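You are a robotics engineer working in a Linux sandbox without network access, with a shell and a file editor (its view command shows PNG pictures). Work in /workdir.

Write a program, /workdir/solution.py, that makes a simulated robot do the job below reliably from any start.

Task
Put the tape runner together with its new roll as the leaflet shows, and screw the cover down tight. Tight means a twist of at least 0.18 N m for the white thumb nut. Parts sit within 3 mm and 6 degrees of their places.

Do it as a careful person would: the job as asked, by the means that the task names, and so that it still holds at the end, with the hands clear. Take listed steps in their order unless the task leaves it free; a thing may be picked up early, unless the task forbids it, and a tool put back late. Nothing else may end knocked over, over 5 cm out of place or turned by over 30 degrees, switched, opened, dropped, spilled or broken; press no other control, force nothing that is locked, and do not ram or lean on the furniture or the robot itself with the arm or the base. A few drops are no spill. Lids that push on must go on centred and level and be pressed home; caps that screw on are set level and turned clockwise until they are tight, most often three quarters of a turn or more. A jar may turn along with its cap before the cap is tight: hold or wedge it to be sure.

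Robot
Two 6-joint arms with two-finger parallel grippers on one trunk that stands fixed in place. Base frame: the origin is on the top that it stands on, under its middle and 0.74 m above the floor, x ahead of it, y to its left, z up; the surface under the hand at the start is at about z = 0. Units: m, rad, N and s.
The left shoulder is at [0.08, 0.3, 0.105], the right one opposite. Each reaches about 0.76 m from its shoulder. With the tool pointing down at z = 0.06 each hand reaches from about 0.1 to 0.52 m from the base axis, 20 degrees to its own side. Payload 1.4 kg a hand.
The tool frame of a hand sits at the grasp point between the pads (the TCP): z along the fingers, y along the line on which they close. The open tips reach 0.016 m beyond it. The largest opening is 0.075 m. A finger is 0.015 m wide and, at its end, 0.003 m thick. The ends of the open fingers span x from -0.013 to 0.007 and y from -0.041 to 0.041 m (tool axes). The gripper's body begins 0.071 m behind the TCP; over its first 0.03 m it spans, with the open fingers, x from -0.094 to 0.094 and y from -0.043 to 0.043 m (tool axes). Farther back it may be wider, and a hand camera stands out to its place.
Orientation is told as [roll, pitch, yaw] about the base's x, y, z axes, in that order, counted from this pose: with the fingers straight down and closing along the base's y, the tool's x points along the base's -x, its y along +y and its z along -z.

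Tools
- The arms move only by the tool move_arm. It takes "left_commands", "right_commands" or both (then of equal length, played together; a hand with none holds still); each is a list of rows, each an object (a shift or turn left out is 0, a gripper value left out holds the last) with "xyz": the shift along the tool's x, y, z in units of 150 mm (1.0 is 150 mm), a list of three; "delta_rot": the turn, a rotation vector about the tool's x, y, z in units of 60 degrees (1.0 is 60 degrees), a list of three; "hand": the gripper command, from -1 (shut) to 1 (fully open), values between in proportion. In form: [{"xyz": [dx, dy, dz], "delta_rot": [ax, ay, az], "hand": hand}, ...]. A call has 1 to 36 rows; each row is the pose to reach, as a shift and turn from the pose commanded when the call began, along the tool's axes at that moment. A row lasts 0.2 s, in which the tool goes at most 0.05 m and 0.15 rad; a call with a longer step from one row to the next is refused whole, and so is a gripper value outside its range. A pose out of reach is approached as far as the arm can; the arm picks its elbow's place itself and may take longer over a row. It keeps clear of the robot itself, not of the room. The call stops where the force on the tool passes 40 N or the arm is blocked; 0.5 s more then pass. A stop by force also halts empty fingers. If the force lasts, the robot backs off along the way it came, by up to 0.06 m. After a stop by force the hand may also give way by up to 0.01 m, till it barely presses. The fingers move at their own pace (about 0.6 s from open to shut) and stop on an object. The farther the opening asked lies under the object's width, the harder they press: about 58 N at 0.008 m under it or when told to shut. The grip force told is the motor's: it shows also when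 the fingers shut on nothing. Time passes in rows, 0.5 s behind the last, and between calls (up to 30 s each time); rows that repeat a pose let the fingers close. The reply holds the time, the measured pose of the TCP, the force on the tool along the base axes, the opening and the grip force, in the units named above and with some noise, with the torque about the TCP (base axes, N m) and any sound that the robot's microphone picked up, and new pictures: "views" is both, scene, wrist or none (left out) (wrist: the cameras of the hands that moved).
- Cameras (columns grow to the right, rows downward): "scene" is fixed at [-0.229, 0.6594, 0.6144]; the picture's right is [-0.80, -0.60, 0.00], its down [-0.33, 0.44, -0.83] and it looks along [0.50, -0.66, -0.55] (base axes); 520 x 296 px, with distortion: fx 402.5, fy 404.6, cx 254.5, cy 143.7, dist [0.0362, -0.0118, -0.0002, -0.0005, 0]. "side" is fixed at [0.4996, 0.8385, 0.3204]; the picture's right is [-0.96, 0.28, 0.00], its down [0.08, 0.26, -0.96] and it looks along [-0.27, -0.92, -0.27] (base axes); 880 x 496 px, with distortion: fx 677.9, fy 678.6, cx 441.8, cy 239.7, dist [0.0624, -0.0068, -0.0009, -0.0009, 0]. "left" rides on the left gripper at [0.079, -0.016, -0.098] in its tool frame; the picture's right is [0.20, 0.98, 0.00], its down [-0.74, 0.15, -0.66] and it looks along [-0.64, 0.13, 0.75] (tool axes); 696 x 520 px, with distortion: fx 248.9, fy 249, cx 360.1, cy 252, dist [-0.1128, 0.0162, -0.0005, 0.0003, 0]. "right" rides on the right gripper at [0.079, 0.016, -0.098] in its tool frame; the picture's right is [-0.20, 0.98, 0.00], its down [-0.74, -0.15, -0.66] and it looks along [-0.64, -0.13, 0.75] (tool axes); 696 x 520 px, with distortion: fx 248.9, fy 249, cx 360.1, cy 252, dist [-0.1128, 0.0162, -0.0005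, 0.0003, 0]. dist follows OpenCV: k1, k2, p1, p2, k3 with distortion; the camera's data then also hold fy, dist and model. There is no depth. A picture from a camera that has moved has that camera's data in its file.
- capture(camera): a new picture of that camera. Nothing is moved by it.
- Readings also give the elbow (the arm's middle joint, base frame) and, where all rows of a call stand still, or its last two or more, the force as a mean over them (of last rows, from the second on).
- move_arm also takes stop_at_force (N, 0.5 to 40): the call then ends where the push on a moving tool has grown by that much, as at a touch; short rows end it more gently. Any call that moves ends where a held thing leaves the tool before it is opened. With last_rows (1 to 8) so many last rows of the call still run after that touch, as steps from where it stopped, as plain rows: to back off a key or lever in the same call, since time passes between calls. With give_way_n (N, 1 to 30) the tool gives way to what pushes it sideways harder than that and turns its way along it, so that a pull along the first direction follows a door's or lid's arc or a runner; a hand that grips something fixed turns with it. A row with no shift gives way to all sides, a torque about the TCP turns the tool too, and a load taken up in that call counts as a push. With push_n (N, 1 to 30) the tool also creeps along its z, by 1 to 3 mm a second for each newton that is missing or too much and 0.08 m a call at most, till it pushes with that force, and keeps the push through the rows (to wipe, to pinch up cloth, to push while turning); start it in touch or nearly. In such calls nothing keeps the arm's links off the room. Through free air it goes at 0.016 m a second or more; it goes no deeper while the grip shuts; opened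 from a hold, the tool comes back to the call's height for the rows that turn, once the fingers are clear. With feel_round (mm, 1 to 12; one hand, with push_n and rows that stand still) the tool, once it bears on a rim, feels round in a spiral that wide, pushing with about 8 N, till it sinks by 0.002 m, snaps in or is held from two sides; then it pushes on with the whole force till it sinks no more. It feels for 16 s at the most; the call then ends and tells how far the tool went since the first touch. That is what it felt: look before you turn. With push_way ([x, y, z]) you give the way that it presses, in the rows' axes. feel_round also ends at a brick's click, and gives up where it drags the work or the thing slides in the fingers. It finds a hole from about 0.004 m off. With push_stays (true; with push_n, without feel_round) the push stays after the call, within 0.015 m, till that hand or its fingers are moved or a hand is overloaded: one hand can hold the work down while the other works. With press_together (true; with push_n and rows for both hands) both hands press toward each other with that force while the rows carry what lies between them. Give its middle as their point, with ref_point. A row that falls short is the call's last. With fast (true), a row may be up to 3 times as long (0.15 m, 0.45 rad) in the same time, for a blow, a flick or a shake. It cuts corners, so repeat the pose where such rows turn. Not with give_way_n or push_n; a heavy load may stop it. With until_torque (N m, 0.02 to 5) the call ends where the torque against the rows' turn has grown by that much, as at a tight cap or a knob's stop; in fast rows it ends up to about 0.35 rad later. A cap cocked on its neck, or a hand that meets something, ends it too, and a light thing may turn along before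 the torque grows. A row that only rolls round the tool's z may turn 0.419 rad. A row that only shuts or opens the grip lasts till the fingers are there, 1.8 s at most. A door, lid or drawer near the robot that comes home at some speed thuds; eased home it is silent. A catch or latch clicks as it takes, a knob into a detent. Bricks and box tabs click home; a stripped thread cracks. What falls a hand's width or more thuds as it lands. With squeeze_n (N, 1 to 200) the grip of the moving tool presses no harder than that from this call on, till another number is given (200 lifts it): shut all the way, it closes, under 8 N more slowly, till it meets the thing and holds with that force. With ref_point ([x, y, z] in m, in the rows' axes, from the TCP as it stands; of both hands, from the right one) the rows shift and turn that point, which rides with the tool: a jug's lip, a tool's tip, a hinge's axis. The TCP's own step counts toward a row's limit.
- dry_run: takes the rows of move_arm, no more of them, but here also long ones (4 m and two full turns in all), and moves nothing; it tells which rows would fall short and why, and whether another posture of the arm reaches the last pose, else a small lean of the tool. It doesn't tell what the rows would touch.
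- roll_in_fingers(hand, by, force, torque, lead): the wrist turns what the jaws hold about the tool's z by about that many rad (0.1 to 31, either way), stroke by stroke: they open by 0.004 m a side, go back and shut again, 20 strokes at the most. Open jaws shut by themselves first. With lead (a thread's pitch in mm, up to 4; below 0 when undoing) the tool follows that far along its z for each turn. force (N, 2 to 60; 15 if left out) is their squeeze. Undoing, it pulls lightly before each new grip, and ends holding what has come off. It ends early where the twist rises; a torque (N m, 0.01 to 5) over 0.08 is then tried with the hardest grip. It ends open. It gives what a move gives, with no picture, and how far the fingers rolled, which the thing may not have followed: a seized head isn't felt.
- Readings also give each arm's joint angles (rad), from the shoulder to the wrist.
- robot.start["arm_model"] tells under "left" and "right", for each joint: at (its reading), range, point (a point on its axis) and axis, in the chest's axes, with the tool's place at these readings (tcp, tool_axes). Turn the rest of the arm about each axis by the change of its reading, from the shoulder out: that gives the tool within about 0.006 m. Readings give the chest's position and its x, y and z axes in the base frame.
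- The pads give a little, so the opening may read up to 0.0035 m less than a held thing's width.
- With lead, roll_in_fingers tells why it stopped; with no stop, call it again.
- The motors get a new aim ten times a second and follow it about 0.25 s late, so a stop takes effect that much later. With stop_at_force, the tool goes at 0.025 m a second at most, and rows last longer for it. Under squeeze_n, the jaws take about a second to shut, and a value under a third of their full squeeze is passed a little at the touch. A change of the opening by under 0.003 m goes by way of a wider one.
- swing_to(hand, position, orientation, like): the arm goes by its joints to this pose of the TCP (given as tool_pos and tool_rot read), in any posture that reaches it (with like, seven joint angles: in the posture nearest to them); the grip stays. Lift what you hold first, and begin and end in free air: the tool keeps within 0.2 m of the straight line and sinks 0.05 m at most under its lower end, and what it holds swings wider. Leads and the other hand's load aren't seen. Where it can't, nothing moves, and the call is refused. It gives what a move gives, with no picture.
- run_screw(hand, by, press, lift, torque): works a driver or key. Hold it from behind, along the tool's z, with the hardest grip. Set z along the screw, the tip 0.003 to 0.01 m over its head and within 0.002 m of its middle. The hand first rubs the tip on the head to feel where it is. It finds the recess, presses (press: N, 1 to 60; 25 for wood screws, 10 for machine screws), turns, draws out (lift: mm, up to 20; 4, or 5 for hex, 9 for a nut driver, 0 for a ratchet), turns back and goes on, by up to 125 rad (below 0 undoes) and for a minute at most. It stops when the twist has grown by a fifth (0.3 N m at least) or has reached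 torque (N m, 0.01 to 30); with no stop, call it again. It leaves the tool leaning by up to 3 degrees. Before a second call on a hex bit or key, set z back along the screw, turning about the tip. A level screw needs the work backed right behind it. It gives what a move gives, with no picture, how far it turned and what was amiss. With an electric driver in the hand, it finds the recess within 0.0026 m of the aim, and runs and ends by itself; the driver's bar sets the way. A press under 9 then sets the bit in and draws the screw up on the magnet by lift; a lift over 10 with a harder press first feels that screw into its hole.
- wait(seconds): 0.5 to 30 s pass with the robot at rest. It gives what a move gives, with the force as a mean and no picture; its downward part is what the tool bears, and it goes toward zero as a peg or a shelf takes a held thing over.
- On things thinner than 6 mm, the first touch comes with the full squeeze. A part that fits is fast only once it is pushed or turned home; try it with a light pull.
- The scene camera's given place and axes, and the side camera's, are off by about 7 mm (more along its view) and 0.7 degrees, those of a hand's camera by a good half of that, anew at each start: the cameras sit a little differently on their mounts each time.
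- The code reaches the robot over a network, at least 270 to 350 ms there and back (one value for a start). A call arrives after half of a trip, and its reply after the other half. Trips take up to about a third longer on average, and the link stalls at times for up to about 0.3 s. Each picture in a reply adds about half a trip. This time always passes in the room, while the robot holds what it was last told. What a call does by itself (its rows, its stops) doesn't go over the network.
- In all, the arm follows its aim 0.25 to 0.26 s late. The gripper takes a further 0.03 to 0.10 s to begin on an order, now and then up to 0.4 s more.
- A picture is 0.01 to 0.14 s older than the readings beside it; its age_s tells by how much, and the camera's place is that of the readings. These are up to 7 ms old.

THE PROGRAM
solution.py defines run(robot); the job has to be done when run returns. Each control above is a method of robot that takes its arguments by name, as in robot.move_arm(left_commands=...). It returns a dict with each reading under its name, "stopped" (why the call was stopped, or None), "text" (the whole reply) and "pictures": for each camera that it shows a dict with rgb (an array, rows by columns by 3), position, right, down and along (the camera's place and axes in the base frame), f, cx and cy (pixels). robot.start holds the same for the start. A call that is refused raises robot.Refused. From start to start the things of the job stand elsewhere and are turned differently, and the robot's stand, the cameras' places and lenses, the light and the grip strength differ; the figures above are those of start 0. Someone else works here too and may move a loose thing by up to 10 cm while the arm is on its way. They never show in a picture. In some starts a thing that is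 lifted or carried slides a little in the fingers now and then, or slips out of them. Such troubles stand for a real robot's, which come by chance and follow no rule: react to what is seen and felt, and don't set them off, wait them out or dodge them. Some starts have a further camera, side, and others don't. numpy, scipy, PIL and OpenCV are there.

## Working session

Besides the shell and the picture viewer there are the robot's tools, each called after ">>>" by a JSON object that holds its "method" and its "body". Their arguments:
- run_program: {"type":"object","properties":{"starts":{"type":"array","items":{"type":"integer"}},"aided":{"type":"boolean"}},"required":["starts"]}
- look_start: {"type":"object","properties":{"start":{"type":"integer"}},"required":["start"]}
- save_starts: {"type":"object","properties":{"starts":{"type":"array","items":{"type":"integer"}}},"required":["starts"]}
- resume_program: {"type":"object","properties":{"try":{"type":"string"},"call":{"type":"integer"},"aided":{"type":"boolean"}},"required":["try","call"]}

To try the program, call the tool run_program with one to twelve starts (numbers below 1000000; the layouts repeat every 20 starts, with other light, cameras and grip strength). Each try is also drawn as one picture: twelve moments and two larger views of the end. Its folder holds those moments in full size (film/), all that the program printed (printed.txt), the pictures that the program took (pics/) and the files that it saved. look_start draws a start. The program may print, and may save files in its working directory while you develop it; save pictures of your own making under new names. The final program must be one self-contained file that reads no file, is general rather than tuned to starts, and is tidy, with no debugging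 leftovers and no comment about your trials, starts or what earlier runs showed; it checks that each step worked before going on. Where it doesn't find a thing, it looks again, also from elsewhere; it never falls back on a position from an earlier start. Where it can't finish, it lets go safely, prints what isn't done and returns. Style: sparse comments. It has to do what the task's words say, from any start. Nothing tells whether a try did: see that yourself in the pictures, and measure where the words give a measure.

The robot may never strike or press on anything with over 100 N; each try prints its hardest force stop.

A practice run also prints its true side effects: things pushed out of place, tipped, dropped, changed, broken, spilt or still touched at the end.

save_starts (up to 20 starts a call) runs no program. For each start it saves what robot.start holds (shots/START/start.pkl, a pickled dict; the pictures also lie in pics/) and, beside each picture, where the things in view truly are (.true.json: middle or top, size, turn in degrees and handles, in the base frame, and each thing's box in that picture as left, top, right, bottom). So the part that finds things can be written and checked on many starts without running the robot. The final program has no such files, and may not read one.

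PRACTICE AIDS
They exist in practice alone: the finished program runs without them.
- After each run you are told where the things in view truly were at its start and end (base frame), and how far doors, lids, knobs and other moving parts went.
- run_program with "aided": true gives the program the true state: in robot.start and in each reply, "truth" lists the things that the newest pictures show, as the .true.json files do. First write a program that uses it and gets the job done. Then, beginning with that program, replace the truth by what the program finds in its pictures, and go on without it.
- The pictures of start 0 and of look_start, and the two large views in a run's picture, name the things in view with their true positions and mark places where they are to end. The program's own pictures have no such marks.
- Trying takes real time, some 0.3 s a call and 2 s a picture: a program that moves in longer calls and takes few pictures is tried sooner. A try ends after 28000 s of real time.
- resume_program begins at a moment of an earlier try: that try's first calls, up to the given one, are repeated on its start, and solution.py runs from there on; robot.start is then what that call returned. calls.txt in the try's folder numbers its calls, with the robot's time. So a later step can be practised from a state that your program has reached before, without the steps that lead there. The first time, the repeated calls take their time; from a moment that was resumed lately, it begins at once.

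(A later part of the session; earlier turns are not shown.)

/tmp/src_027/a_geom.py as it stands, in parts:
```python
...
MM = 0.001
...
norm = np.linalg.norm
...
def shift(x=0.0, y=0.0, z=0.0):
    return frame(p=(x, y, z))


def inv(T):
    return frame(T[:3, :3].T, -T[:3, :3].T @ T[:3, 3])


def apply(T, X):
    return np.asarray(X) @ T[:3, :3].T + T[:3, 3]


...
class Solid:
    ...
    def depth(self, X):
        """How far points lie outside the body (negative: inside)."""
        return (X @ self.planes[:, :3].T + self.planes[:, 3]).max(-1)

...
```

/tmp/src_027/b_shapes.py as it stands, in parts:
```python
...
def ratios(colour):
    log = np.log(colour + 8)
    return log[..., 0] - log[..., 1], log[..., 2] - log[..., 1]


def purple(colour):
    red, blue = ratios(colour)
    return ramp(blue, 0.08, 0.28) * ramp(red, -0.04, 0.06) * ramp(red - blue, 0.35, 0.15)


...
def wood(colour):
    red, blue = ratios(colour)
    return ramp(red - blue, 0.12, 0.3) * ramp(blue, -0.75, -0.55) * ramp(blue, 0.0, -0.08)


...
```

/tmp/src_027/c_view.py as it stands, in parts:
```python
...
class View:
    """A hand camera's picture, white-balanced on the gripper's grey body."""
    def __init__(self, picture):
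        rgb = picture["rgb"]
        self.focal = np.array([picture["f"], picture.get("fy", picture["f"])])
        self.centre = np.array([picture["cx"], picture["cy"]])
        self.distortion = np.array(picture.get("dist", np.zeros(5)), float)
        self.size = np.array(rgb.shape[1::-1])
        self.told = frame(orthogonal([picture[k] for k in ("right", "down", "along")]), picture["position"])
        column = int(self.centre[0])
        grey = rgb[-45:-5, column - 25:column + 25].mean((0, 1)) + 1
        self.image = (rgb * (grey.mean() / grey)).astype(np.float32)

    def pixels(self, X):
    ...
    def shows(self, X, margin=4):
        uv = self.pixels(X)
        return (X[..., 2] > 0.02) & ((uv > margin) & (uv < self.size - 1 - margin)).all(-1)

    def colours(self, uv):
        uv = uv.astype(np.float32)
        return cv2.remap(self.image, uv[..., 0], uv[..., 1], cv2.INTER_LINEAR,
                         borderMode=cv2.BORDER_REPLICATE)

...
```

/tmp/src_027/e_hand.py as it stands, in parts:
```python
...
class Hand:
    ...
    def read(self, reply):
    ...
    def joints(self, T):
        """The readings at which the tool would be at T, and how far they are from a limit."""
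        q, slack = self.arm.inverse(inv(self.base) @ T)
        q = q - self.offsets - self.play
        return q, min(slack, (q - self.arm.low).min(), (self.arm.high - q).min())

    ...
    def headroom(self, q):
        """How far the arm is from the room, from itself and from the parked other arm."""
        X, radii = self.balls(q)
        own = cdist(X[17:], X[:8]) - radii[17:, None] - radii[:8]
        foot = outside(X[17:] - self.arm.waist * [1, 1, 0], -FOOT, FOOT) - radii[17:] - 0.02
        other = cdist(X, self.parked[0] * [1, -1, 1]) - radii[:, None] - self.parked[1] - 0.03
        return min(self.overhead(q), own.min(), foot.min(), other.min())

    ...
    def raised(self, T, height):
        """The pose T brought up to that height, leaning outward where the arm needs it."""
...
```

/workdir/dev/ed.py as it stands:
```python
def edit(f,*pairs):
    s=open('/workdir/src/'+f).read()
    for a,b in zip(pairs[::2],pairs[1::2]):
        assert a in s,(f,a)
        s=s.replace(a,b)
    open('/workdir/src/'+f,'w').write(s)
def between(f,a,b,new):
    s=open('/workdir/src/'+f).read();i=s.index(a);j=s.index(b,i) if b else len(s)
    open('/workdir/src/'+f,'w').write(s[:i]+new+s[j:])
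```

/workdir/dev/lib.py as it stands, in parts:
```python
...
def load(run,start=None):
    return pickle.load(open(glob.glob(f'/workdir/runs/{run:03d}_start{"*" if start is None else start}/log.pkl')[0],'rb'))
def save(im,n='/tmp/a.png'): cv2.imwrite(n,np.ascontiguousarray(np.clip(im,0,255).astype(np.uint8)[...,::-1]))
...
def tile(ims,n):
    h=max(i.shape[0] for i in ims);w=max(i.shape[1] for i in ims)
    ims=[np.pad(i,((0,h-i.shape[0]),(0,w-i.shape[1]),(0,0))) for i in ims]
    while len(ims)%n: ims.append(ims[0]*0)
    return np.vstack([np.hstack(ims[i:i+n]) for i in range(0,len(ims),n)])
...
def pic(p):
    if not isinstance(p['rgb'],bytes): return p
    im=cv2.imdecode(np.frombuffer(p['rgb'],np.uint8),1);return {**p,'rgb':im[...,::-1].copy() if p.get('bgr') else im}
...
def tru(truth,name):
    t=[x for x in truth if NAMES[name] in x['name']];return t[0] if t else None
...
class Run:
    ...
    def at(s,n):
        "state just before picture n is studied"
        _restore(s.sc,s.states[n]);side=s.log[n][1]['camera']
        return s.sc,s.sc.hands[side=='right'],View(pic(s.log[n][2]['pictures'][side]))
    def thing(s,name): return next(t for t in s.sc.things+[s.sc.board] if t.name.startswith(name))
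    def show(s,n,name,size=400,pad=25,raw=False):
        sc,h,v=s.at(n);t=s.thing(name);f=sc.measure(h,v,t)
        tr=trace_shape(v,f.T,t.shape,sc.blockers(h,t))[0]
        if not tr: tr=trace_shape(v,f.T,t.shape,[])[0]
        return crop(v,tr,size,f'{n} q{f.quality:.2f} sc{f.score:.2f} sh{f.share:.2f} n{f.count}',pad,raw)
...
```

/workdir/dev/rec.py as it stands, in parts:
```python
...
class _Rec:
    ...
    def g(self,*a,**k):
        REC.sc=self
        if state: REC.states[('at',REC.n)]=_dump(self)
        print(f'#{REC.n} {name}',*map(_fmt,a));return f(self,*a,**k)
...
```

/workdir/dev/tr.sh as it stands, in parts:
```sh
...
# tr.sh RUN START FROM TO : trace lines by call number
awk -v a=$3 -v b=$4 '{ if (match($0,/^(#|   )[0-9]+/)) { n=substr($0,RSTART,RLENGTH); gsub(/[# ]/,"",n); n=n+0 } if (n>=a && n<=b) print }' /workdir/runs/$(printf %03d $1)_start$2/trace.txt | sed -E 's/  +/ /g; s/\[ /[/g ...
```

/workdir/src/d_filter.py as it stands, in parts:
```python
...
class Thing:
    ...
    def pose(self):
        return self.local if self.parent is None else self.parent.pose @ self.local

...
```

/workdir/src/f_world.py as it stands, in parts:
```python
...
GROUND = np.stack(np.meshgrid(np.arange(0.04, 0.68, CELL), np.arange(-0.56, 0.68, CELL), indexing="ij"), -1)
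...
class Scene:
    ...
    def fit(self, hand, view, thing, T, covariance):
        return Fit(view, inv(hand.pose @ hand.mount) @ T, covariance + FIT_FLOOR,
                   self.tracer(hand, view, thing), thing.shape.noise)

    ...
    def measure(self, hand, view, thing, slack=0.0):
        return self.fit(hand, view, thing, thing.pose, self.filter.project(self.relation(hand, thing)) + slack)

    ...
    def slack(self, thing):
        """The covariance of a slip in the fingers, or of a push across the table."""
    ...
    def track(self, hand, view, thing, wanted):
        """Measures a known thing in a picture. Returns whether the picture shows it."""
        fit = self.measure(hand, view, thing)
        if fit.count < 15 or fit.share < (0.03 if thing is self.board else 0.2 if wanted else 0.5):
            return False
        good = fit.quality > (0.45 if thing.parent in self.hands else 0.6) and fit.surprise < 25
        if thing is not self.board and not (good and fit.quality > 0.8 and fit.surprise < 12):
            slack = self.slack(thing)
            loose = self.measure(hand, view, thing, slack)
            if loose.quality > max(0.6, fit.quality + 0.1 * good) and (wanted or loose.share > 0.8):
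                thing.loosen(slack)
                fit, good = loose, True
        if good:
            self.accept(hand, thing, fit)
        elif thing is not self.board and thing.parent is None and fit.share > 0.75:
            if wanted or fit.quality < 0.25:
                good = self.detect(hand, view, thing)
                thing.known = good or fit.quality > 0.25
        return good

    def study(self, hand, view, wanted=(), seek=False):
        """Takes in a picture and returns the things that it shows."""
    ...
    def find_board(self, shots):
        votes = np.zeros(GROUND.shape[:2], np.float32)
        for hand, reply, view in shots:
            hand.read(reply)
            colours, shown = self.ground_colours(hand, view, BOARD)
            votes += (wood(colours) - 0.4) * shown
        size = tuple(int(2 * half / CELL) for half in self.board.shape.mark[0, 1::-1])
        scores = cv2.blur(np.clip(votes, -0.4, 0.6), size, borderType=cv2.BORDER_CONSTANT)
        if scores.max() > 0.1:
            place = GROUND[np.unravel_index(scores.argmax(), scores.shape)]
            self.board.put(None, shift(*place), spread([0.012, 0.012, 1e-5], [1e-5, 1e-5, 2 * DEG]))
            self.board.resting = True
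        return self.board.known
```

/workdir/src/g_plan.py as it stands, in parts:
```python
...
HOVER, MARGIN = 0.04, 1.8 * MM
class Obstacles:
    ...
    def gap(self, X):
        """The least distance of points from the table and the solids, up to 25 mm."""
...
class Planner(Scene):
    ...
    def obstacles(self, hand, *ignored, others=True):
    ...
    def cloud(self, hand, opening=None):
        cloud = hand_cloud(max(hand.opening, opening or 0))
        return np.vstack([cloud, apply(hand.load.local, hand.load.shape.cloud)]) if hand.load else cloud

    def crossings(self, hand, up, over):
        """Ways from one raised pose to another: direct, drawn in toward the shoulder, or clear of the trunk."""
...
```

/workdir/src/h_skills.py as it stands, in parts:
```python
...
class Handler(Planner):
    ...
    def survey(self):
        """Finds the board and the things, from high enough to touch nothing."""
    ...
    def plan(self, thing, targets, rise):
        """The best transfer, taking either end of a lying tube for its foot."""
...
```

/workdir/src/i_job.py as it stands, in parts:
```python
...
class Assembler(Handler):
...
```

```bash
cd /workdir && export OMP_NUM_THREADS=1; cat dev/t_survey.py; cat > /tmp/t8.py <<'E'
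exec(open('/workdir/dev/lib.py').read())
np.set_printoptions(precision=3,suppress=True,linewidth=200)
seen={};D=[]
for f in sorted(glob.glob('/workdir/runs/007*/log.pkl')+glob.glob('/workdir/runs/019*/log.pkl')+glob.glob('/workdir/runs/02[0456789]*/log.pkl')):
    s=int(f.split('start')[1].split('/')[0])
    if s in seen: continue
    st=pickle.load(open(f,'rb'))[0][2]
    if not st.get('truth') or not tru(st['truth'],'board'): continue
    seen[s]=1;b=tru(st['truth'],'board')['centre']
    for side in ('left','right'):
        p=pic(st['pictures'][side]);v=View(p);rgb=p['rgb'].astype(np.float32);c=int(p['cx']);g=rgb[-45:-5,c-25:c+25].mean((0,1))+1
        X=np.dstack([GROUND,np.zeros(GROUND.shape[:2])]);Y=apply(inv(v.told),X);uv=v.pixels(Y)
        ok=v.shows(Y)&(norm(Y,axis=2)<.4)&(uv[...,1]<215)&(X[...,0]<b[0]+.14)&(np.abs(X[...,1])<.55)
        over=(np.abs(X[...,:2]-b[:2])-[.145,.3]).max(-1)
        v.image=rgb;col=v.colours(uv);pu=purple(col*g.mean()/g)>.5
        P=np.median(col[ok&pu],0) if (ok&pu).sum()>300 else np.full(3,np.nan)
        D.append((s,g,np.median(col[ok&(over<-.02)&~pu],0),np.median(col[ok&(over>.03)],0),P))
pickle.dump(D,open('/tmp/wb.pkl','wb'))
for V in (1e5,500,400,350,320,300,280,265):
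    out=[]
    for s,g,*cs in D:
        row=[]
        for c in cs:
            r,b=ratios(c*(g.mean()/g)**((V-c)/(V-g.mean())));row+=[r-b,b]
        out.append(row)
    out=np.array(out);print(V,'mean',np.nanmean(out,0),'sd',np.nanstd(out,0),'wood min',np.sort(out[:,0])[:3],'table max',out[:,2].max().round(3))
E
python /tmp/t8.py
```

```text
from lib import *
import sys,json,time
np.set_printoptions(precision=1,suppress=True,linewidth=200)
def one(s,verbose=False,use=(0,2)):
    l=load(7,s);st=dict(l[0][2]);sc=Scene(Stub(st));shots=[];t0=time.time()
    T=json.load(open(f'/workdir/shots/{s%20}/pics/000_scene.true.json'))['things']
    for k,h in enumerate(sc.hands):
        v=View(pic(st['pictures'][h.side]));h.calibrate(v)
        own=[(h,l[1+6*k+2*i][2],View(pic(l[2+6*k+2*i][2]['pictures'][h.side]))) for i in use]
        shots+=own[:1]+[(h,st,v)]+own[1:]
    ok=sc.find_board(shots);ims=[]
    sc.hands[1].read(st)
    for h,r,v in shots:
        h.read(r);seen=sc.study(h,v,seek=True)
        if verbose: ims.append(overlay(sc,h,v));print([t.name for t in seen])
    d={t.name:t.middle-tru(T,t.name)['centre'] for t in sc.things+[sc.board] if t.known}
    m=np.median(list(d.values()),0);m[2]=0
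    print(s,ok,'%.0fs'%(time.time()-t0),(m*1000)[:2],'|'.join(f"{t.name[:5]} "+(f"{norm(d[t.name][:2]-m[:2])*1000:.0f},{d[t.name][2]*1000:.0f} t{tilt(t.pose)/DEG:.0f}/{tru(T,t.name)['tilt']}{'r'*bool(t.resting)}" if t.known else '---') for t in sc.things+[sc.board]))
    if verbose: save(tile(ims,3))
if len(sys.argv)>1: one(int(sys.argv[1]),True)
else:
    for s in (24,29,35,31,34,27,28,21,36,33,20,26): one(s)
100000.0 mean [ 0.263 -0.181  0.016 -0.032 -0.224  0.373] sd [0.039 0.021 0.052 0.022 0.043 0.029] wood min [0.084 0.162 0.195] table max 0.109
500 mean [ 0.29  -0.18   0.049 -0.035 -0.207  0.369] sd [0.024 0.014 0.033 0.012 0.033 0.025] wood min [0.152 0.232 0.247] table max 0.096
400 mean [ 0.298 -0.18   0.059 -0.035 -0.202  0.368] sd [0.022 0.013 0.031 0.012 0.032 0.024] wood min [0.172 0.252 0.256] table max 0.11
350 mean [ 0.304 -0.18   0.066 -0.036 -0.198  0.367] sd [0.022 0.012 0.031 0.012 0.031 0.024] wood min [0.187 0.257 0.263] table max 0.126
320 mean [ 0.309 -0.18   0.072 -0.036 -0.195  0.367] sd [0.022 0.012 0.032 0.014 0.031 0.024] wood min [0.199 0.256 0.269] table max 0.139
300 mean [ 0.312 -0.18   0.076 -0.036 -0.193  0.366] sd [0.023 0.012 0.034 0.015 0.031 0.024] wood min [0.208 0.256 0.273] table max 0.157
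280 mean [ 0.317 -0.18   0.081 -0.037 -0.19   0.365] sd [0.025 0.012 0.036 0.017 0.031 0.024] wood min [0.219 0.255 0.273] table max 0.179
265 mean [ 0.32  -0.18   0.086 -0.037 -0.187  0.365] sd [0.026 0.012 0.038 0.018 0.031 0.024] wood min [0.229 0.255 0.274] table max 0.198
```

```bash
cd /workdir && export OMP_NUM_THREADS=1; cat > dev/t_survey2.py <<'E'
# replay the first survey of recorded runs; argv: part (0/1), old?
exec(open('/workdir/dev/lib.py').read())
import sys,time
np.set_printoptions(precision=1,suppress=True,linewidth=200)
class Replay:
    def __init__(s,log):
        s.log,s.n=log,0;s.start={**log[0][2],'pictures':{k:pic(p) for k,p in log[0][2]['pictures'].items()}}
    def move_arm(s,**k): s.n+=1;assert s.log[s.n][0]=='move_arm';return s.log[s.n][2]
    def capture(s,camera): s.n+=1;assert s.log[s.n][0]=='capture';return {'pictures':{camera:pic(s.log[s.n][2]['pictures'][camera])}}
seen={}
for f in sorted(glob.glob('/workdir/runs/02[456789]*/log.pkl')+glob.glob('/workdir/runs/03*/log.pkl')): seen[int(f.split('start')[1].split('/')[0])]=f
tot=0
for s in sorted(seen)[int(sys.argv[1])::2]:
    log=pickle.load(open(seen[s],'rb'));sc=Assembler(Replay(log));T={}
    for l in log[:9]:
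        for t in l[2].get('truth') or []: T.setdefault(t['name'],t)
    T=list(T.values())
    if not T: continue
    try: sc.survey()
    except Setback as e: print(s,e);continue
    d={t.name:t.middle-tru(T,t.name)['centre'] for t in sc.things+[sc.board] if t.known and tru(T,t.name)}
    m=np.median(list(d.values()),0);m[2]=0;tot+=len(d)
    print(s,'missing',[t.name for t in sc.things if not t.known],'wrong',[(k,round(norm(v-m)*1000)) for k,v in d.items() if norm((v-m)[:2])>.008],flush=True)
print('found',tot)
E
(python dev/t_survey2.py 0 > /tmp/old0.txt 2>&1 & python dev/t_survey2.py 1 > /tmp/old1.txt 2>&1; wait)
cat > /tmp/e3.py <<'E'
exec(open('/workdir/dev/ed.py').read())
edit('c_view.py',"        self.image = (rgb * (grey.mean() / grey)).astype(np.float32)\n",
"        # A colour cast shows less in what is bright.\n        strength = (420.0 - rgb) / (420 - grey.mean())\n        self.image = (rgb * (grey.mean() / grey) ** strength).astype(np.float32)\n")
edit('f_world.py',"votes += (wood(colours) - 0.4) * shown","votes += (wood(colours) - 0.3) * shown","np.clip(votes, -0.4, 0.6)","np.clip(votes, -0.5, 0.5)")
E
python /tmp/e3.py
(python dev/t_survey2.py 0 > /tmp/new0.txt 2>&1 & python dev/t_survey2.py 1 > /tmp/new1.txt 2>&1; wait)
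paste <(cat /tmp/old?.txt | cut -c1-90 | awk '{printf "%-90s\n",$0}') <(cat /tmp/new?.txt)
```

```text
62 missing [] wrong []                                                                    	62 missing [] wrong []
65 missing [] wrong []                                                                    	65 missing [] wrong []
67 missing [] wrong []                                                                    	67 missing [] wrong []
69 missing [] wrong []                                                                    	69 missing [] wrong []
71 missing [] wrong []                                                                    	71 missing [] wrong []
73 missing [] wrong []                                                                    	73 missing [] wrong []
76 missing [] wrong []                                                                    	76 missing [] wrong []
78 missing [] wrong []                                                                    	78 missing [] wrong []
80 missing [] wrong []                                                                    	80 missing [] wrong []
82 missing ['case'] wrong []                                                              	82 missing [] wrong []
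84 missing [] wrong []                                                                    	84 missing [] wrong []
86 missing [] wrong []                                                                    	86 missing [] wrong []
88 missing ['case'] wrong []                                                              	88 missing [] wrong []
90 missing [] wrong []                                                                    	90 missing [] wrong []
92 missing [] wrong []                                                                    	92 missing [] wrong []
94 missing ['tape roll'] wrong [('spool', 14)]                                            	94 missing ['tape roll'] wrong [('spool', 14)]
96 missing [] wrong []                                                                    	96 missing [] wrong []
98 missing [] wrong []                                                                    	98 missing [] wrong []
104 missing [] wrong []                                                                   	104 missing [] wrong []
134 missing [] wrong []                                                                   	134 missing [] wrong []
found 197                                                                                 	found 199
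63 missing [] wrong []                                                                    	63 missing [] wrong []
66 missing [] wrong []                                                                    	66 missing [] wrong []
68 missing [] wrong []                                                                    	68 missing [] wrong []
70 missing [] wrong []                                                                    	70 missing [] wrong []
72 missing [] wrong []                                                                    	72 missing [] wrong []
75 missing [] wrong [('nose roller', 11)]                                                 	75 missing [] wrong []
77 missing [] wrong []                                                                    	77 missing [] wrong []
79 missing [] wrong []                                                                    	79 missing [] wrong []
81 missing [] wrong []                                                                    	81 missing [] wrong []
83 missing [] wrong []                                                                    	83 missing [] wrong []
85 missing [] wrong []                                                                    	85 missing [] wrong [('nose roller', 11)]
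87 the board is not to be found                                                           	87 missing [] wrong []
89 missing [] wrong []                                                                    	89 missing [] wrong []
91 missing [] wrong []                                                                    	91 missing [] wrong []
93 missing [] wrong []                                                                    	93 missing [] wrong []
95 missing [] wrong []                                                                    	95 missing [] wrong []
97 the board is not to be found                                                           	97 missing [] wrong []
99 missing ['tape roll'] wrong []                                                         	99 missing ['tape roll'] wrong []
114 missing [] wrong [('spool', 9)]                                                       	114 missing [] wrong [('spool', 9)]
found 169                                                                                 	found 189
```

```bash
cd /workdir && c() { grep -B$3 -A$4 "^Setback.*$2" runs/028_start$1/trace.txt | sed -E 's/  +/ /g; s/\[ /[/g; s/ \]/]/g; s/; the commanded.*//' | cut -c1-175; echo ======; }; c 94 "case is not" 12 14; c 114 "case is not" 8 10; c 114 "between" 8 8; c 89 between 7 0;
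```

```text
 58 mv l n2 at [286. 225. 54.] short [1.5 0.5 -0.9] [0.1 -0.2 0.4] F[-0.3 -0.2 0.7] T-0.01 w31.8 
 59 see small wheel True q0.96 sc0.61 sh0.96 su1 d[-0.3 0. -0.1] [-0. -0. 0.] tilt0.1r 
 60 mv l n2 at [287. 225. 35.] short [0.3 0.1 -0.1] [0.2 -0. 0.1] F[0.5 -0.1 0.8] T-0.01 w31.8 
 61 see small wheel True q0.97 sc0.64 sh0.78 su0 d[0. 0.1 -0.] [-0. -0. -0.] tilt0.1r 
 62 grip (0,) -> 14.5 F[-0.3 -0.7 2.7] 
#62 hold left small wheel
#62 step
#62 fit_part left
#62 present left [291. 6. 13.]
 63 mv l n15 at [292. 8. 72.] short [-2.4 0.4 -2.7] [0. -0.1 -0.6] F[-0.5 0.1 0.9] T0.01 w14.5 misfit [-1.5 -1.9 31.9] [-0.1 0.2 0.]
 64 see case False q0.53 sc0.67 sh0.84 su2 d[0. 0. 0.] [0. 0. 0.] tilt0.1r 
 64 see small wheel True q0.96 sc0.56 sh0.69 su1 d[0.2 0.2 -0.1] [-0.2 -0.2 1.] tilt0.4 misfit [-1.3 -2.5 31.7] [-0.3 0.3 0.]
Setback: the case is not in sight.
#64 recover left
 65 grip (0,) -> 14.5 F[-0.1 -0.3 0.7] 
 66 mv l n4 at [293. 8. 101.] short [-0.8 0.7 -1.2] [0. 0. -0.] F[-1.6 2.3 -0.5] T0.03 w14.6 misfit [-2.2 -2.8 61.2] [-0.3 0.4 0.]
#66 recover right
 67 mv r n1 at [223. -340. 139.] short [0.1 -0.1 0.5] [-0. -0.2 0.1] F[0.7 -0.3 0.6] T0.00 w75.2 
#67 step
#67 fit_part left
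 68 mv l n18 at [221. 339. 139.] short [-0.7 0.8 1.1] [-0.1 0. 0.2] F[0.8 -0.2 1.1] T-0.03 w14.6 
 69 mv r n15 at [289. -40. 124.] short [-1.2 -0.7 -0.2] [-0. -0. 0.1] F[-1.9 -2.2 -1.] T0.04 w75.2 
 70 see case True q0.95 sc0.71 sh1.00 su5 d[-0.3 -0.1 -0.2] [-0.1 0. 0.] tilt0.1r 
#70 present left [291. 6. 14.]
 71 mv r n15 at [224. -339. 139.] short [-3.5 -1.2 1.2] [-0.1 0.1 -0.1] F[1.2 1. -1.2] T-0.03 w75.2 
 72 mv l n20 at [290. 9. 69.] short [-0.5 -1.3 -0.] [-0.1 -0. 0.2] F[-0.3 -0.2 0.6] T-0.01 w14.6 misfit [0.9 -1.1 29.2] [-0.2 0. 0.]
 73 see case True q0.80 sc0.66 sh0.81 su1 d[-0.1 0. -0.] [0. 0. 0.] tilt0.1r 
======
 211 grip (0,) -> 13.3 F[-1.4 -0.5 0.3] 
#211 hold right cover
#211 step
#211 fit_part right
#211 present right [317. -39. 14.]
 212 mv r n16 at [249. -46. 115.] short [-1.8 -0.7 0.] [0.2 -0.2 0.1] F[-1.5 -0.6 -1.1] T0.02 w13.3 
 213 see cover True q0.99 sc0.80 sh0.54 su1 d[0.2 -0. -0.3] [0.1 0.1 -0.] tilt0.5 
 213 see case False q0.51 sc0.67 sh0.77 su1 d[0. 0. 0.] [0. 0. 0.] tilt0.0r 
Setback: the case is not in sight.
#213 recover left
 214 mv l n1 at [220. 341. 137.] short [1. -0.1 1.6] [0.2 -0.1 -0.2] F[1.5 0.1 1.6] T0.02 w27.5 
#214 recover right
 215 grip (0,) -> 13.3 F[-1.6 -1.2 -0.5] 
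 216 mv r n1 at [250. -46. 115.] short [-1.5 -1.2 -0.5] [-0.1 0. -0.1] F[-1.4 -0.5 -2.5] T0.02 w13.3 
#216 step
#216 fit_part right
 217 mv r n12 at [222. -337. 140.] short [-1.8 -3.1 -0.1] [-0.2 0.1 0.4] F[1.9 0.3 0.4] T-0.03 w13.3 
 218 mv l n24 at [316. -9. 132.] short [-3. 0.4 -1.3] [0.3 0. -0.5] F[-0.9 3.1 -1.6] T0.03 w27.5 
 219 see case True q0.99 sc0.77 sh0.96 su0 d[0. 0. -0.1] [-0. 0. 0.] tilt0.0r 
======
 117 grip (0.03,) -> 30.2 F[-1.1 -0.2 -0.1] 
 118 mv r n15 at [514. -139. 60.] short [2.4 -0.4 -2.6] [-0.3 -0.1 -0.2] F[0.5 1.2 0.] T0.04 w30.2 
 119 see guide roller True q0.82 sc0.63 sh0.90 su0 d[0. 0. -0.] [0. -0. -0.] tilt89.9r 
#119 pick right guide roller [-12. -1. 8.]
 120 mv r n3 at [522. -137. 39.] short [1. -0.6 -2.8] [-0.3 -0.2 -0.2] F[-0.8 0.3 0.3] T-0.06 w30.2 
 121 see guide roller True q0.84 sc0.56 sh0.87 su0 d[-0.1 -0.5 0.] [0.1 0. 0.1] tilt90.0r 
 122 mv r n2 at [529. -137. 23.] short [0.4 0.1 -3.4] [-0.1 0.3 0.] F[0.5 1.9 3.] T-0.05 w30.2 
 123 see guide roller False q0.55 sc0.35 sh0.68 su0 d[0. 0. 0.] [0. 0. 0.] tilt90.0r 
Setback: the guide roller is not between the fingers.
#123 recover left
 124 mv l n1 at [216. 340. 140.] short [0.6 -0.8 -0.2] [0. -0. -0.4] F[1.4 0.7 1.] T0.00 w64.1 
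#124 recover right
 125 mv r n10 at [529. -136. 97.] short [-1.1 -0.9 2.7] [0.1 -0.2 -0.1] F[0.5 0.1 -1.] T0.00 w30.2 
#125 step
 126 mv r n9 at [537. -165. 56.] short [-1.4 0.2 0.1] [-0.3 0. 0.1] F[-3.9 -1.1 -2.1] T0.00 w30.2 
 127 see guide roller True q0.96 sc0.71 sh1.00 su1 d[-0. -0. -0.1] [-0.1 -0.1 -0.1] tilt89.9r 
#127 take_part guide roller
======
 162 mv r n18 at [428. -29. 98.] short [1.2 1.1 -0.8] [-0.3 -0.3 0.4] F[-3.3 -1.6 -1.3] T-0.05 w30.3 
 163 see cover True q0.65 sc0.57 sh0.76 su1 d[-0.1 -0.1 -0.2] [0. 0. -0.1] tilt0.1r 
#163 pick right cover [71. -0. 51.]
 164 mv r n2 at [431. -23. 78.] short [0.2 1.2 -1.9] [-0.1 0.1 -0.2] F[1.3 -0.9 1.9] T0.00 w30.3 
 165 see cover True q0.63 sc0.52 sh0.71 su2 d[-0.1 -0.1 -0.3] [0.1 -0. -0.] tilt0.1r 
 166 mv r n2 at [431. -16. 61.] short [1.5 -1.2 -1.7] [-0.2 -0. -0.1] F[0.4 -0.4 0.9] T0.01 w30.3 
 167 see cover False q0.58 sc0.46 sh0.68 su3 d[0. 0. 0.] [0. 0. 0.] tilt0.1r 
Setback: the cover is not between the fingers.
--
 172 mv r n6 at [428. -27. 99.] short [0.7 -0.9 -1.2] [-0.1 0.6 0.3] F[1.6 0.4 0.7] T-0.04 w30.3 
 173 see cover True q0.67 sc0.55 sh0.79 su0 d[-0. -0. -0.] [0. 0. -0.] tilt0.1r 
#173 pick right cover [71. -0. 51.]
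 174 mv r n2 at [431. -23. 77.] short [-0.1 1. -1.3] [0.4 0.2 0.2] F[-2.6 -2.5 -0.8] T0.00 w30.3 
 175 see cover True q0.62 sc0.53 sh0.71 su0 d[-0. -0.1 -0.] [0. 0. -0.] tilt0.1r 
 176 mv r n2 at [432. -17. 60.] short [0.5 -0.1 -0.8] [-0.2 -0.2 0.1] F[-3.9 -2.3 -1.1] T0.00 w30.3 
 177 see cover False q0.59 sc0.48 sh0.68 su3 d[0. 0. 0.] [0. 0. 0.] tilt0.1r 
Setback: the cover is not between the fingers.
--
 182 mv r n6 at [429. -28. 99.] short [-0.3 0.1 -1.5] [0.1 0.7 0.2] F[-4.4 -3. -1.7] T-0.01 w30.3 
 183 see cover True q0.67 sc0.57 sh0.79 su0 d[0. -0.1 -0.1] [0. 0. -0.] tilt0.1r 
#183 pick right cover [71. -0. 51.]
 184 mv r n2 at [431. -22. 76.] short [-0.6 0.7 -0.1] [0. 0. 0.1] F[-3.6 -1.6 -1.9] T0.01 w30.3 
 185 see cover True q0.62 sc0.52 sh0.71 su1 d[-0.1 -0.1 -0.2] [0.1 0. -0.] tilt0.1r 
 186 mv r n2 at [431. -17. 59.] short [0.9 -0. -0.5] [0.3 -0.2 -0.1] F[-2.2 -1.5 -0.1] T0.01 w30.3 
 187 see cover False q0.58 sc0.46 sh0.67 su3 d[0. 0. 0.] [0. 0. 0.] tilt0.1r 
Setback: the cover is not between the fingers.
======
```

```bash
cd /workdir && c() { grep -B$3 -A$4 "^Setback.*$2" runs/028_start$1/trace.txt | sed -E 's/  +/ /g; s/\[ /[/g; s/ \]/]/g; s/; the commanded.*//' | cut -c1-175; echo ======; }; c 95 "no clear" 8 14; c 104 "little" 14 14; c 134 "not in sight" 14 14
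```

```text
 8 detect case [157. -11. 28.] tilt7.2
#8 step
 9 mv r n17 at [168. -21. 115.] short [0.4 1.7 0.3] [0. -0.3 0.4] F[-1.3 -2.6 -0.2] T-0.03 w75.0 
 10 see case True q0.89 sc0.59 sh1.00 su2 d[2.8 -1.8 -4.6] [0.7 0.5 -0.6] tilt7.8 
#10 take_case
#10 take case .
 plan case cost3.6 right pitch 5->8 yaw 72->5 to [239. -75. 8.] 2.1s
 11 grip (0.022,) -> 21.7 F[0.1 -0.1 1.] 
Setback: no clear way for the right hand.
#11 recover left
 12 mv l n1 at [215. 339. 142.] short [-0.4 0.2 0.4] [0. -0.1 0.] F[-1.5 -1.3 -1.3] T0.02 w74.7 
#12 recover right
 13 mv r n1 at [168. -23. 115.] short [-0.1 0.8 -0.1] [0.1 -0. 0.] F[0. 1.4 1.] T0.01 w21.7 
#13 step
#13 take_case
#13 take case .
 plan case cost3.8 left pitch 7->8 yaw -76->35 to [336. -65. 8.] 2.1s
 14 mv r n16 at [222. -340. 138.] short [-2.1 -0.1 1.6] [0.1 0.2 -0.1] F[-0.8 1.1 -1.5] T0.02 w21.7 
 15 grip (0.022,) -> 22.5 F[0. 0. 0.1] 
Setback: no clear way for the left hand.
#15 recover left
 16 mv l n1 at [215. 338. 142.] short [-0.2 0.8 0.2] [-0. -0. 0.1] F[-0.8 -0.3 -0.7] T-0.04 w22.5 
#16 recover right
 17 mv r n1 at [223. -340. 138.] short [-0.6 -0.1 0.9] [-0.1 -0.1 -0.2] F[-1.7 -0.4 -1.2] T0.03 w21.7 
#17 step
#17 take_case
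#17 take case .
 plan case cost4.4 right pitch 24->32 yaw -2->130 to [328. -52. 8.] 2.3s
 18 mv r n16 at [176. -11. 73.] short [-0.1 2.8 -0.6] [-0. 0.1 -0.4] F[-0.9 0.1 0.8] T0.02 w21.7 
 19 see case True q0.87 sc0.67 sh0.89 su1 d[0. -0.1 -0.1] [-0.1 0. 0.1] tilt7.8 
#19 pick right case [50. -3. 29.]
 20 mv r n2 at [167. -10. 53.] short [0.2 1.7 -0.1] [0.3 0. -0.3] F[-0.1 -0.5 1.5] T0.07 w21.7 
 21 see case True q0.85 sc0.65 sh0.86 su0 d[0. -0. -0.] [-0.1 0. -0.] tilt7.8 
 22 mv r n2 at [159. -9. 38.] short [0.2 1.4 -1.7] [0.2 0. -0.2] F[0. 0.1 -0.2] T0.03 w21.7 
======
 189 mv l n1 at [259. 155. 63.] short [-0.2 -0.1 -0.5] [-0.1 -0.1 0.2] F[0.5 0.9 1.] T-0.02 w13.0 misfit [0.1 0.1 -0.2] [0. -0.1 -0.2]
#189 release left .
 190 grip (0.024,) -> 24.2 F[-0.3 1. -0.4] 
 191 mv l n4 at [258. 165. 99.] short [-1.3 0.5 2.5] [-0.3 0.1 -0.3] F[0.4 -0.3 -1.3] T0.03 w24.2 
 192 see cover True q0.99 sc0.76 sh0.72 su1 d[0.5 0.8 0.3] [-0.2 0. -0.1] tilt0.1 misfit [0.4 -0.6 -0.7] [-0.1 -0.1 -0.1]
 192 see case False q0.98 sc0.68 sh0.11 su1 d[0. 0. 0.] [0. 0. 0.] tilt0.1r 
#192 step
#192 step
#192 take_part thumb nut
#192 take thumb nut . 0.0151
 plan thumb nut none
#192 take thumb nut .
 plan thumb nut none
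#192 clear . . thumb nut
Setback: there is too little room.
#192 recover left
 193 mv l n1 at [258. 164. 99.] short [-0.3 0.8 0.9] [0.1 0. -0.] F[0. 0.9 -0.2] T0.03 w24.2 
#193 recover right
 194 mv r n1 at [219. -339. 141.] short [0.5 -0.2 -0.2] [-0. 0. 0.1] F[1.4 -0.2 0.9] T0.01 w27.5 
#194 step
#194 take_part thumb nut
#194 take thumb nut . 0.0151
 plan thumb nut none
#194 take thumb nut .
 plan thumb nut cost4.3 right pitch -5->24 yaw 8->124 to [258. -122. 12.] 1.7s
 195 mv l n13 at [222. 339. 140.] short [-2.2 0.8 -0.3] [0.5 0.4 0.1] F[0.4 -0.8 -1.1] T-0.03 w24.2 
 196 mv r n17 at [211. -0. 62.] short [0.6 1. 0.9] [-0.1 -0.1 -0.] F[-1.5 -2.6 -0.1] T-0.02 w43.7 
 197 see thumb nut True q0.91 sc0.51 sh1.00 su22 d[-1.1 -2.6 -0.8] [0. 3.6 -0.3] tilt57.9 
 197 detect thumb nut [218. -1. 9.] tilt20.3
======
 352 mv r n1 at [315. -38. 64.] short [0.2 -1. 1.3] [0. -0.2 0.1] F[0.7 2.5 0.1] T0.03 w43.3 
 353 mv r n1 at [314. -39. 65.] short [1.6 -0.4 0.9] [-0. -0.2 -0.2] F[-1. -1.6 0.3] T0.02 w43.3 
 354 grip (0,) -> 26.5 F[1.8 2.5 2.1] 
#354 snug right .
 355 mv r n1 at [314. -39. 63.] short [0.9 -0.5 -6.2] [-0.4 0.3 -0.2] F[1.6 2.9 16.5] T-0.01 w26.5 
 356 mv r n1 at [314. -39. 63.] short [1.4 -0.4 -8.6] [-0.6 0.4 -0.3] F[1.3 1.7 20.] T0.00 w26.5 
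 357 mv r n1 at [314. -39. 62.] short [0.9 -0.4 -10.] [-0.2 0.4 -0.6] F[-0.1 -0.6 20.9] T0.01 w26.5 
 358 mv r n1 at [313. -41. 61.] short [1.4 0.8 -10.] [-0.3 0.7 -0.7] F[0.6 0.6 24.3] T0.08 w26.5 
 359 mv r n18 at [312. -39. 64.] short [-2.7 5.2 -12.8] [0.9 1.6 -59.8] F[-0.5 -0.1 1.3] T-0.07 w26.6 stopped in row 11 (right hand): the torque grew by the amount asked
 360 mv r n1 at [312. -39. 64.] short [0. -0.1 0.] [-0. -0. -0.] F[-0.3 -0.5 3.2] T-0.05 w26.6 
 361 grip (0.0436,) -> 43.8 F[-0.2 -1.2 0.8] 
 362 mv r n13 at [318. -41. 63.] short [-0.1 0.4 2.6] [0.2 -0.2 -0.] F[0.9 1. 0.2] T0.01 w43.8 
 363 see cover True q0.95 sc0.74 sh0.67 su4 d[-1.8 2.5 0.3] [-0.1 0.1 -0.6] tilt0.2r misfit [1. 0.1 0.3] [0.3 0. -0.1]
 363 see thumb nut False q0.59 sc0.50 sh1.00 su0 d[0. 0. 0.] [0. 0. 0.] tilt1.2 misfit [0.8 0.3 -5.3] [1.3 -0.2 0.]
Setback: the thumb nut is not in sight.
#363 recover left
 364 mv l n1 at [222. 342. 138.] short [0.1 -0.4 0.7] [-0.1 -0.1 0.1] F[-1. -0.8 -0.2] T0.00 w27.6 
#364 recover right
 365 mv r n5 at [318. -41. 97.] short [-0.1 -0.2 3.2] [0.1 -0.1 -0.1] F[-0.5 -0.2 -1.] T-0.03 w43.8 
#365 step
#365 tighten
 366 mv r n4 at [312. -39. 87.] short [2. 0.3 -1.] [-0.4 -0.5 -0.7] F[0.6 -0.2 0.7] T0.00 w43.8 
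 367 see cover True q1.00 sc0.73 sh0.75 su0 d[0.1 0. -0.] [0. 0. -0.] tilt0.2r misfit [1. 0.1 0.3] [0.3 0. -0.1]
 367 see thumb nut True q0.99 sc0.64 sh1.00 su0 d[0. -0.1 0.3] [0.1 0.2 -0.] tilt1.0 misfit [0.8 0.2 -5.5] [1.1 0.1 0.]
 368 mv r n2 at [312. -39. 66.] short [2.3 0.1 -0.1] [-0.2 -0.4 -0.4] F[-0.3 -0.2 0.4] T0.01 w43.8 
 369 mv r n1 at [313. -39. 65.] short [1.7 0.2 0.9] [-0.1 -0.5 -0.4] F[-0.4 -0.9 0.8] T-0.01 w43.8 
 370 see cover True q0.99 sc0.74 sh0.59 su0 d[0.4 0. 0.] [0. 0. 0.] tilt0.2r misfit [1. 0.1 0.3] [0.3 0. -0.1]
 370 see thumb nut True q0.98 sc0.63 sh1.00 su1 d[-0. -0.1 0.2] [0.1 -0.3 0.1] tilt1.0 misfit [0.9 0.2 -5.6] [1.1 -0.2 0.]
 371 mv r n1 at [314. -40. 65.] short [0.3 0.7 0.3] [-0.1 -0.4 -0.2] F[-1.1 -1.3 -0.3] T0.01 w43.8 
======
```

```bash
cd /workdir && export OMP_NUM_THREADS=1; cat > /tmp/t9.py <<'E'
exec(open('/workdir/dev/lib.py').read())
ims=[]
for s,n,name in ((89,167,'cover'),(94,64,'case'),(114,213,'case'),(114,123,'guide'),(134,363,'thumb'),(89,163,'cover')):
    R=Run(28,s);ims.append(R.show(n,name,500,12))
save(tile(ims,3))
E
python /tmp/t9.py
```

```text
(no output)
```

View /tmp/a.png

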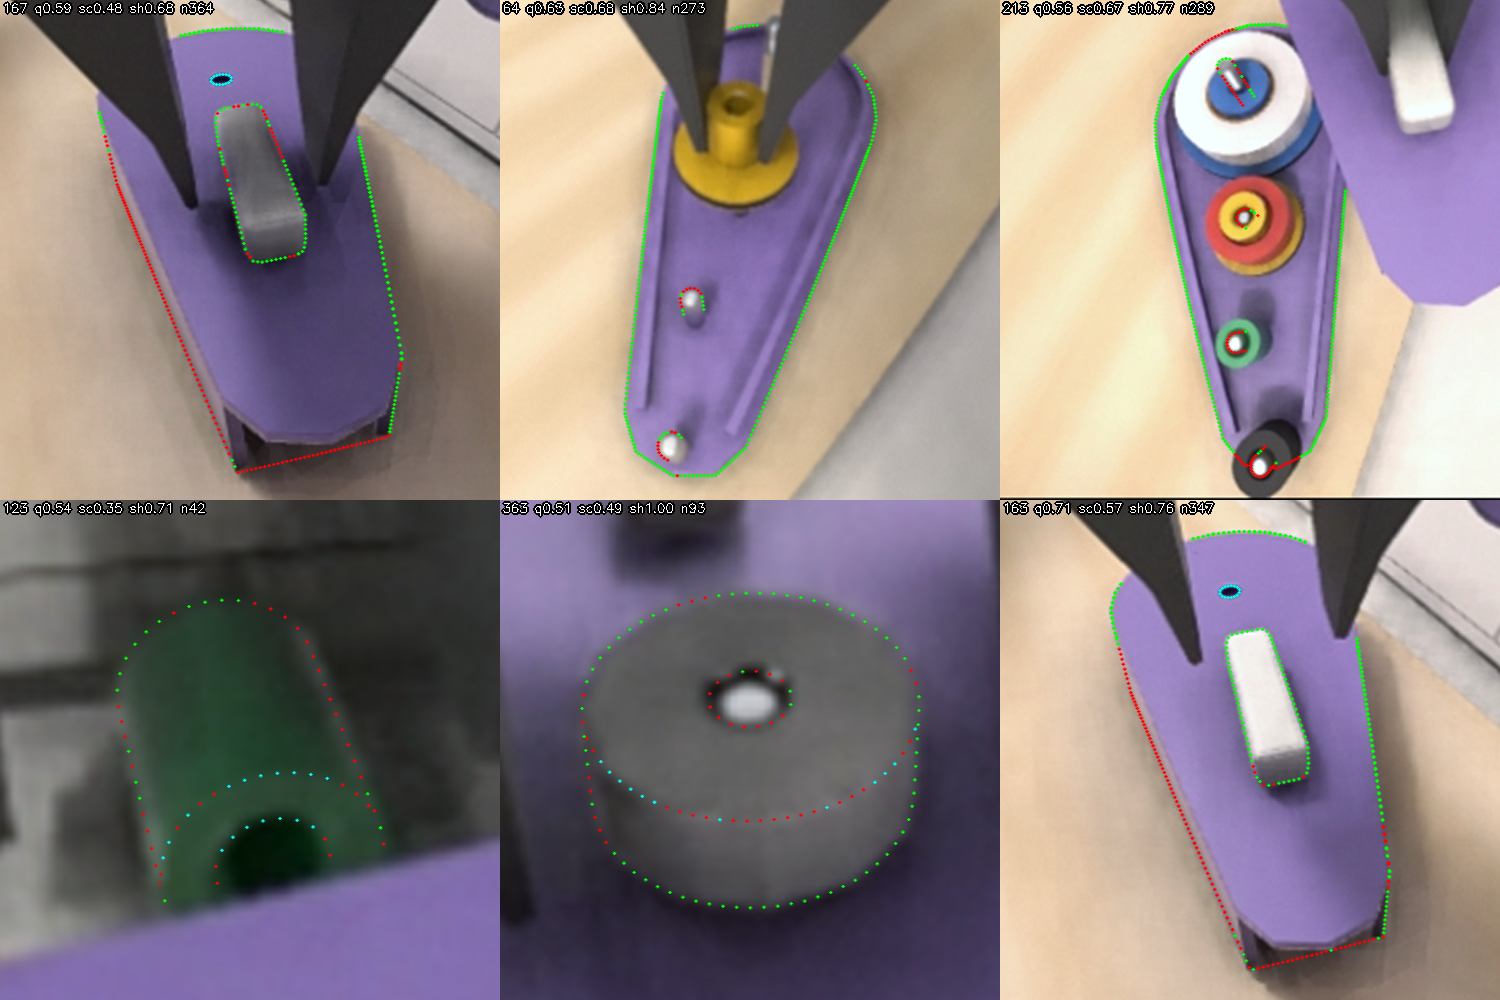

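```bash
cd /workdir && export OMP_NUM_THREADS=1; cat > /tmp/t10.py <<'E'
exec(open('/workdir/dev/lib.py').read())
import sys,collections
rng=np.random.default_rng(0);C=collections.Counter()
for s in map(int,sys.argv[1:]):
    R=Run(28,s);ns=[n for n in R.states if isinstance(n,int) and n>10]
    for n in ns[::2]:
        for name in [t.name for t in R.sc.things]:
            sc,h,v=R.at(n);t=R.thing(name)
            if not t.known or t.parent is not None or norm(apply(inv(h.pose@h.mount),t.middle))>.22: continue
            f=sc.measure(h,v,t)
            if f.share<.3 or f.count<15: continue
            C['true',np.digitize(f.quality,[.45,.5,.6]).item()]+=1
            if f.quality<.6: continue
            L=t.local
            for d in (3,6,12,30):
                a=rng.uniform(0,7);t.local=shift(d*MM*np.cos(a),d*MM*np.sin(a))@L;g=sc.measure(h,v,t)
                if g.share<.2 or g.count<15 or norm(apply(g.T,t.shape.middle)-apply(f.T,t.shape.middle))<2.5*MM: continue
                k=np.digitize(g.quality,[.45,.5,.6]).item()*(g.surprise<6)
                if k:
                    l=sc.measure(h,v,t,sc.slack(t))
                    if l.quality>max(.6,g.quality+.1): k=0
                    else: print(s,n,name,d,'q%.2f su%.0f sh%.2f'%(g.quality,g.surprise,g.share))
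                C[d,k]+=1
print(sorted(C.items(),key=str))
E
(python /tmp/t10.py 89 94 95 > /tmp/o1.txt & python /tmp/t10.py 114 134 104 > /tmp/o2.txt; wait); cat /tmp/o1.txt /tmp/o2.txt
```

```text
94 253 case 6 q0.81 su1 sh0.35
[(('true', 0), 1), (('true', 1), 3), (('true', 2), 1), (('true', 3), 242), ((12, np.int64(0)), 213), ((3, np.int64(0)), 27), ((30, np.int64(0)), 229), ((6, np.int64(0)), 136), ((6, np.int64(3)), 1)]
134 119 guide roller 6 q0.82 su2 sh1.00
[(('true', 3), 214), ((12, np.int64(0)), 184), ((3, np.int64(0)), 15), ((30, np.int64(0)), 208), ((6, np.int64(0)), 106), ((6, np.int64(3)), 1)]
```

```bash
cd /workdir && export OMP_NUM_THREADS=1; cat > /tmp/e4.py <<'E'
exec(open('/workdir/dev/ed.py').read())
edit('f_world.py',"(0.45 if thing.parent in self.hands else 0.6)","(0.45 if thing.parent in self.hands or fit.surprise < 6 else 0.6)")
E
python /tmp/e4.py; cat > /tmp/t11.py <<'E'
exec(open('/workdir/dev/lib.py').read())
np.set_printoptions(precision=3,suppress=True,linewidth=200)
R=Run(28,95);sc=R.sc
sc2,h,v=R.at(10);sc.examine=None;sc.study(h,v,[sc.case]);sc.case.stale=False
_,hand,G,T=sc.plan(sc.case,sc.free_sites,.02);goal=sc.case.pose@G@shift(z=-HOVER);hand.opening=.022
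print(hand.side,goal[:3,3],hand.joints(goal),hand.pose[:3,3],hand.q)
ob,cl=sc.obstacles(hand),sc.cloud(hand)
for T in (hand.pose,goal,sc.case.pose@G,sc.case.pose@G@shift(z=-.03)):
    X=apply(T,cl);print([(i,round(s.depth(apply(b,X)).min()/MM)) for i,(s,b) in enumerate(zip(ob.solids,ob.backs)) if s.depth(apply(b,X)).min()<.02])
for height in np.arange(.06,.2,.016):
    up,over=hand.raised(hand.pose,height),hand.raised(goal,height)
    if up is None or over is None: print(height,'none');break
    print(round(height,3),[round(ob.gap(apply(T,cl))/MM,1) for T in (up,over)],[(round(min(hand.headroom(hand.joints(T)[0]) for T in a)/MM),round(min(ob.gap(apply(T,cl)) for T in a)/MM)) for a in sc.crossings(hand,up,over)])
E
python /tmp/t11.py
```

```text
right [ 0.152 -0.003  0.076] (array([1.307, 0.438, 1.504, 1.292, 1.678, 0.048]), np.float64(0.24403801853694929)) [ 0.168 -0.023  0.115] [ 1.19   0.29   1.529  1.325  1.562 -0.055]
[]
[(2, 2)]
[(2, 6), (7, 14), (11, 10), (12, 5), (14, 8), (15, 13)]
[(2, 3), (14, 18)]
0.06 [25.0, np.float64(1.8)] [(81, 2), (75, -3), (79, 2), (75, -3), (79, 2), (63, 2), (77, 2), (53, -11), (79, 2), (53, -11), (79, 2), (43, 2), (77, 2)]
0.076 [25.0, np.float64(1.8)] [(80, 2), (75, -3), (80, 2), (75, -3), (80, 2), (63, 2), (77, 2), (53, -11), (79, 2), (53, -11), (79, 2), (43, 2), (77, 2)]
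0.092 [25.0, np.float64(1.8)] [(78, 2), (72, -3), (78, 2), (72, -3), (78, 2), (63, 2), (77, 2), (53, -11), (78, 2), (53, -11), (78, 2), (43, 2), (77, 2)]
0.108 [25.0, np.float64(1.8)] [(76, 2), (70, -3), (76, 2), (70, -3), (76, 2), (63, 2), (76, 2), (54, -11), (77, 2), (54, -11), (77, 2), (43, 2), (76, 2)]
0.124 [25.0, np.float64(1.8)] [(73, 2), (66, -3), (73, 2), (66, -3), (73, 2), (62, 2), (73, 2), (53, -11), (53, -11), (45, 2), (73, 2)]
0.14 [25.0, np.float64(0.1)] [(75, 0), (67, -6), (73, 0), (67, -6), (73, 0), (61, 0), (71, 0), (54, -11), (54, -11), (45, 0)]
0.156 [25.0, np.float64(-2.4)] [(72, -2), (67, -11), (72, -2), (67, -11), (72, -2), (58, -2), (55, -12), (71, -2), (55, -12), (71, -2), (47, -2)]
0.172 [25.0, np.float64(-2.7)] [(73, -3), (68, -12), (73, -3), (68, -12), (73, -3), (59, -3), (56, -12), (72, -3), (56, -12), (72, -3), (48, -3)]
0.188 [25.0, np.float64(-6.3)] [(75, -6), (70, -11), (75, -6), (70, -11), (75, -6), (60, -6), (72, -6), (58, -12), (73, -6), (58, -12), (73, -6), (48, -6)]
```

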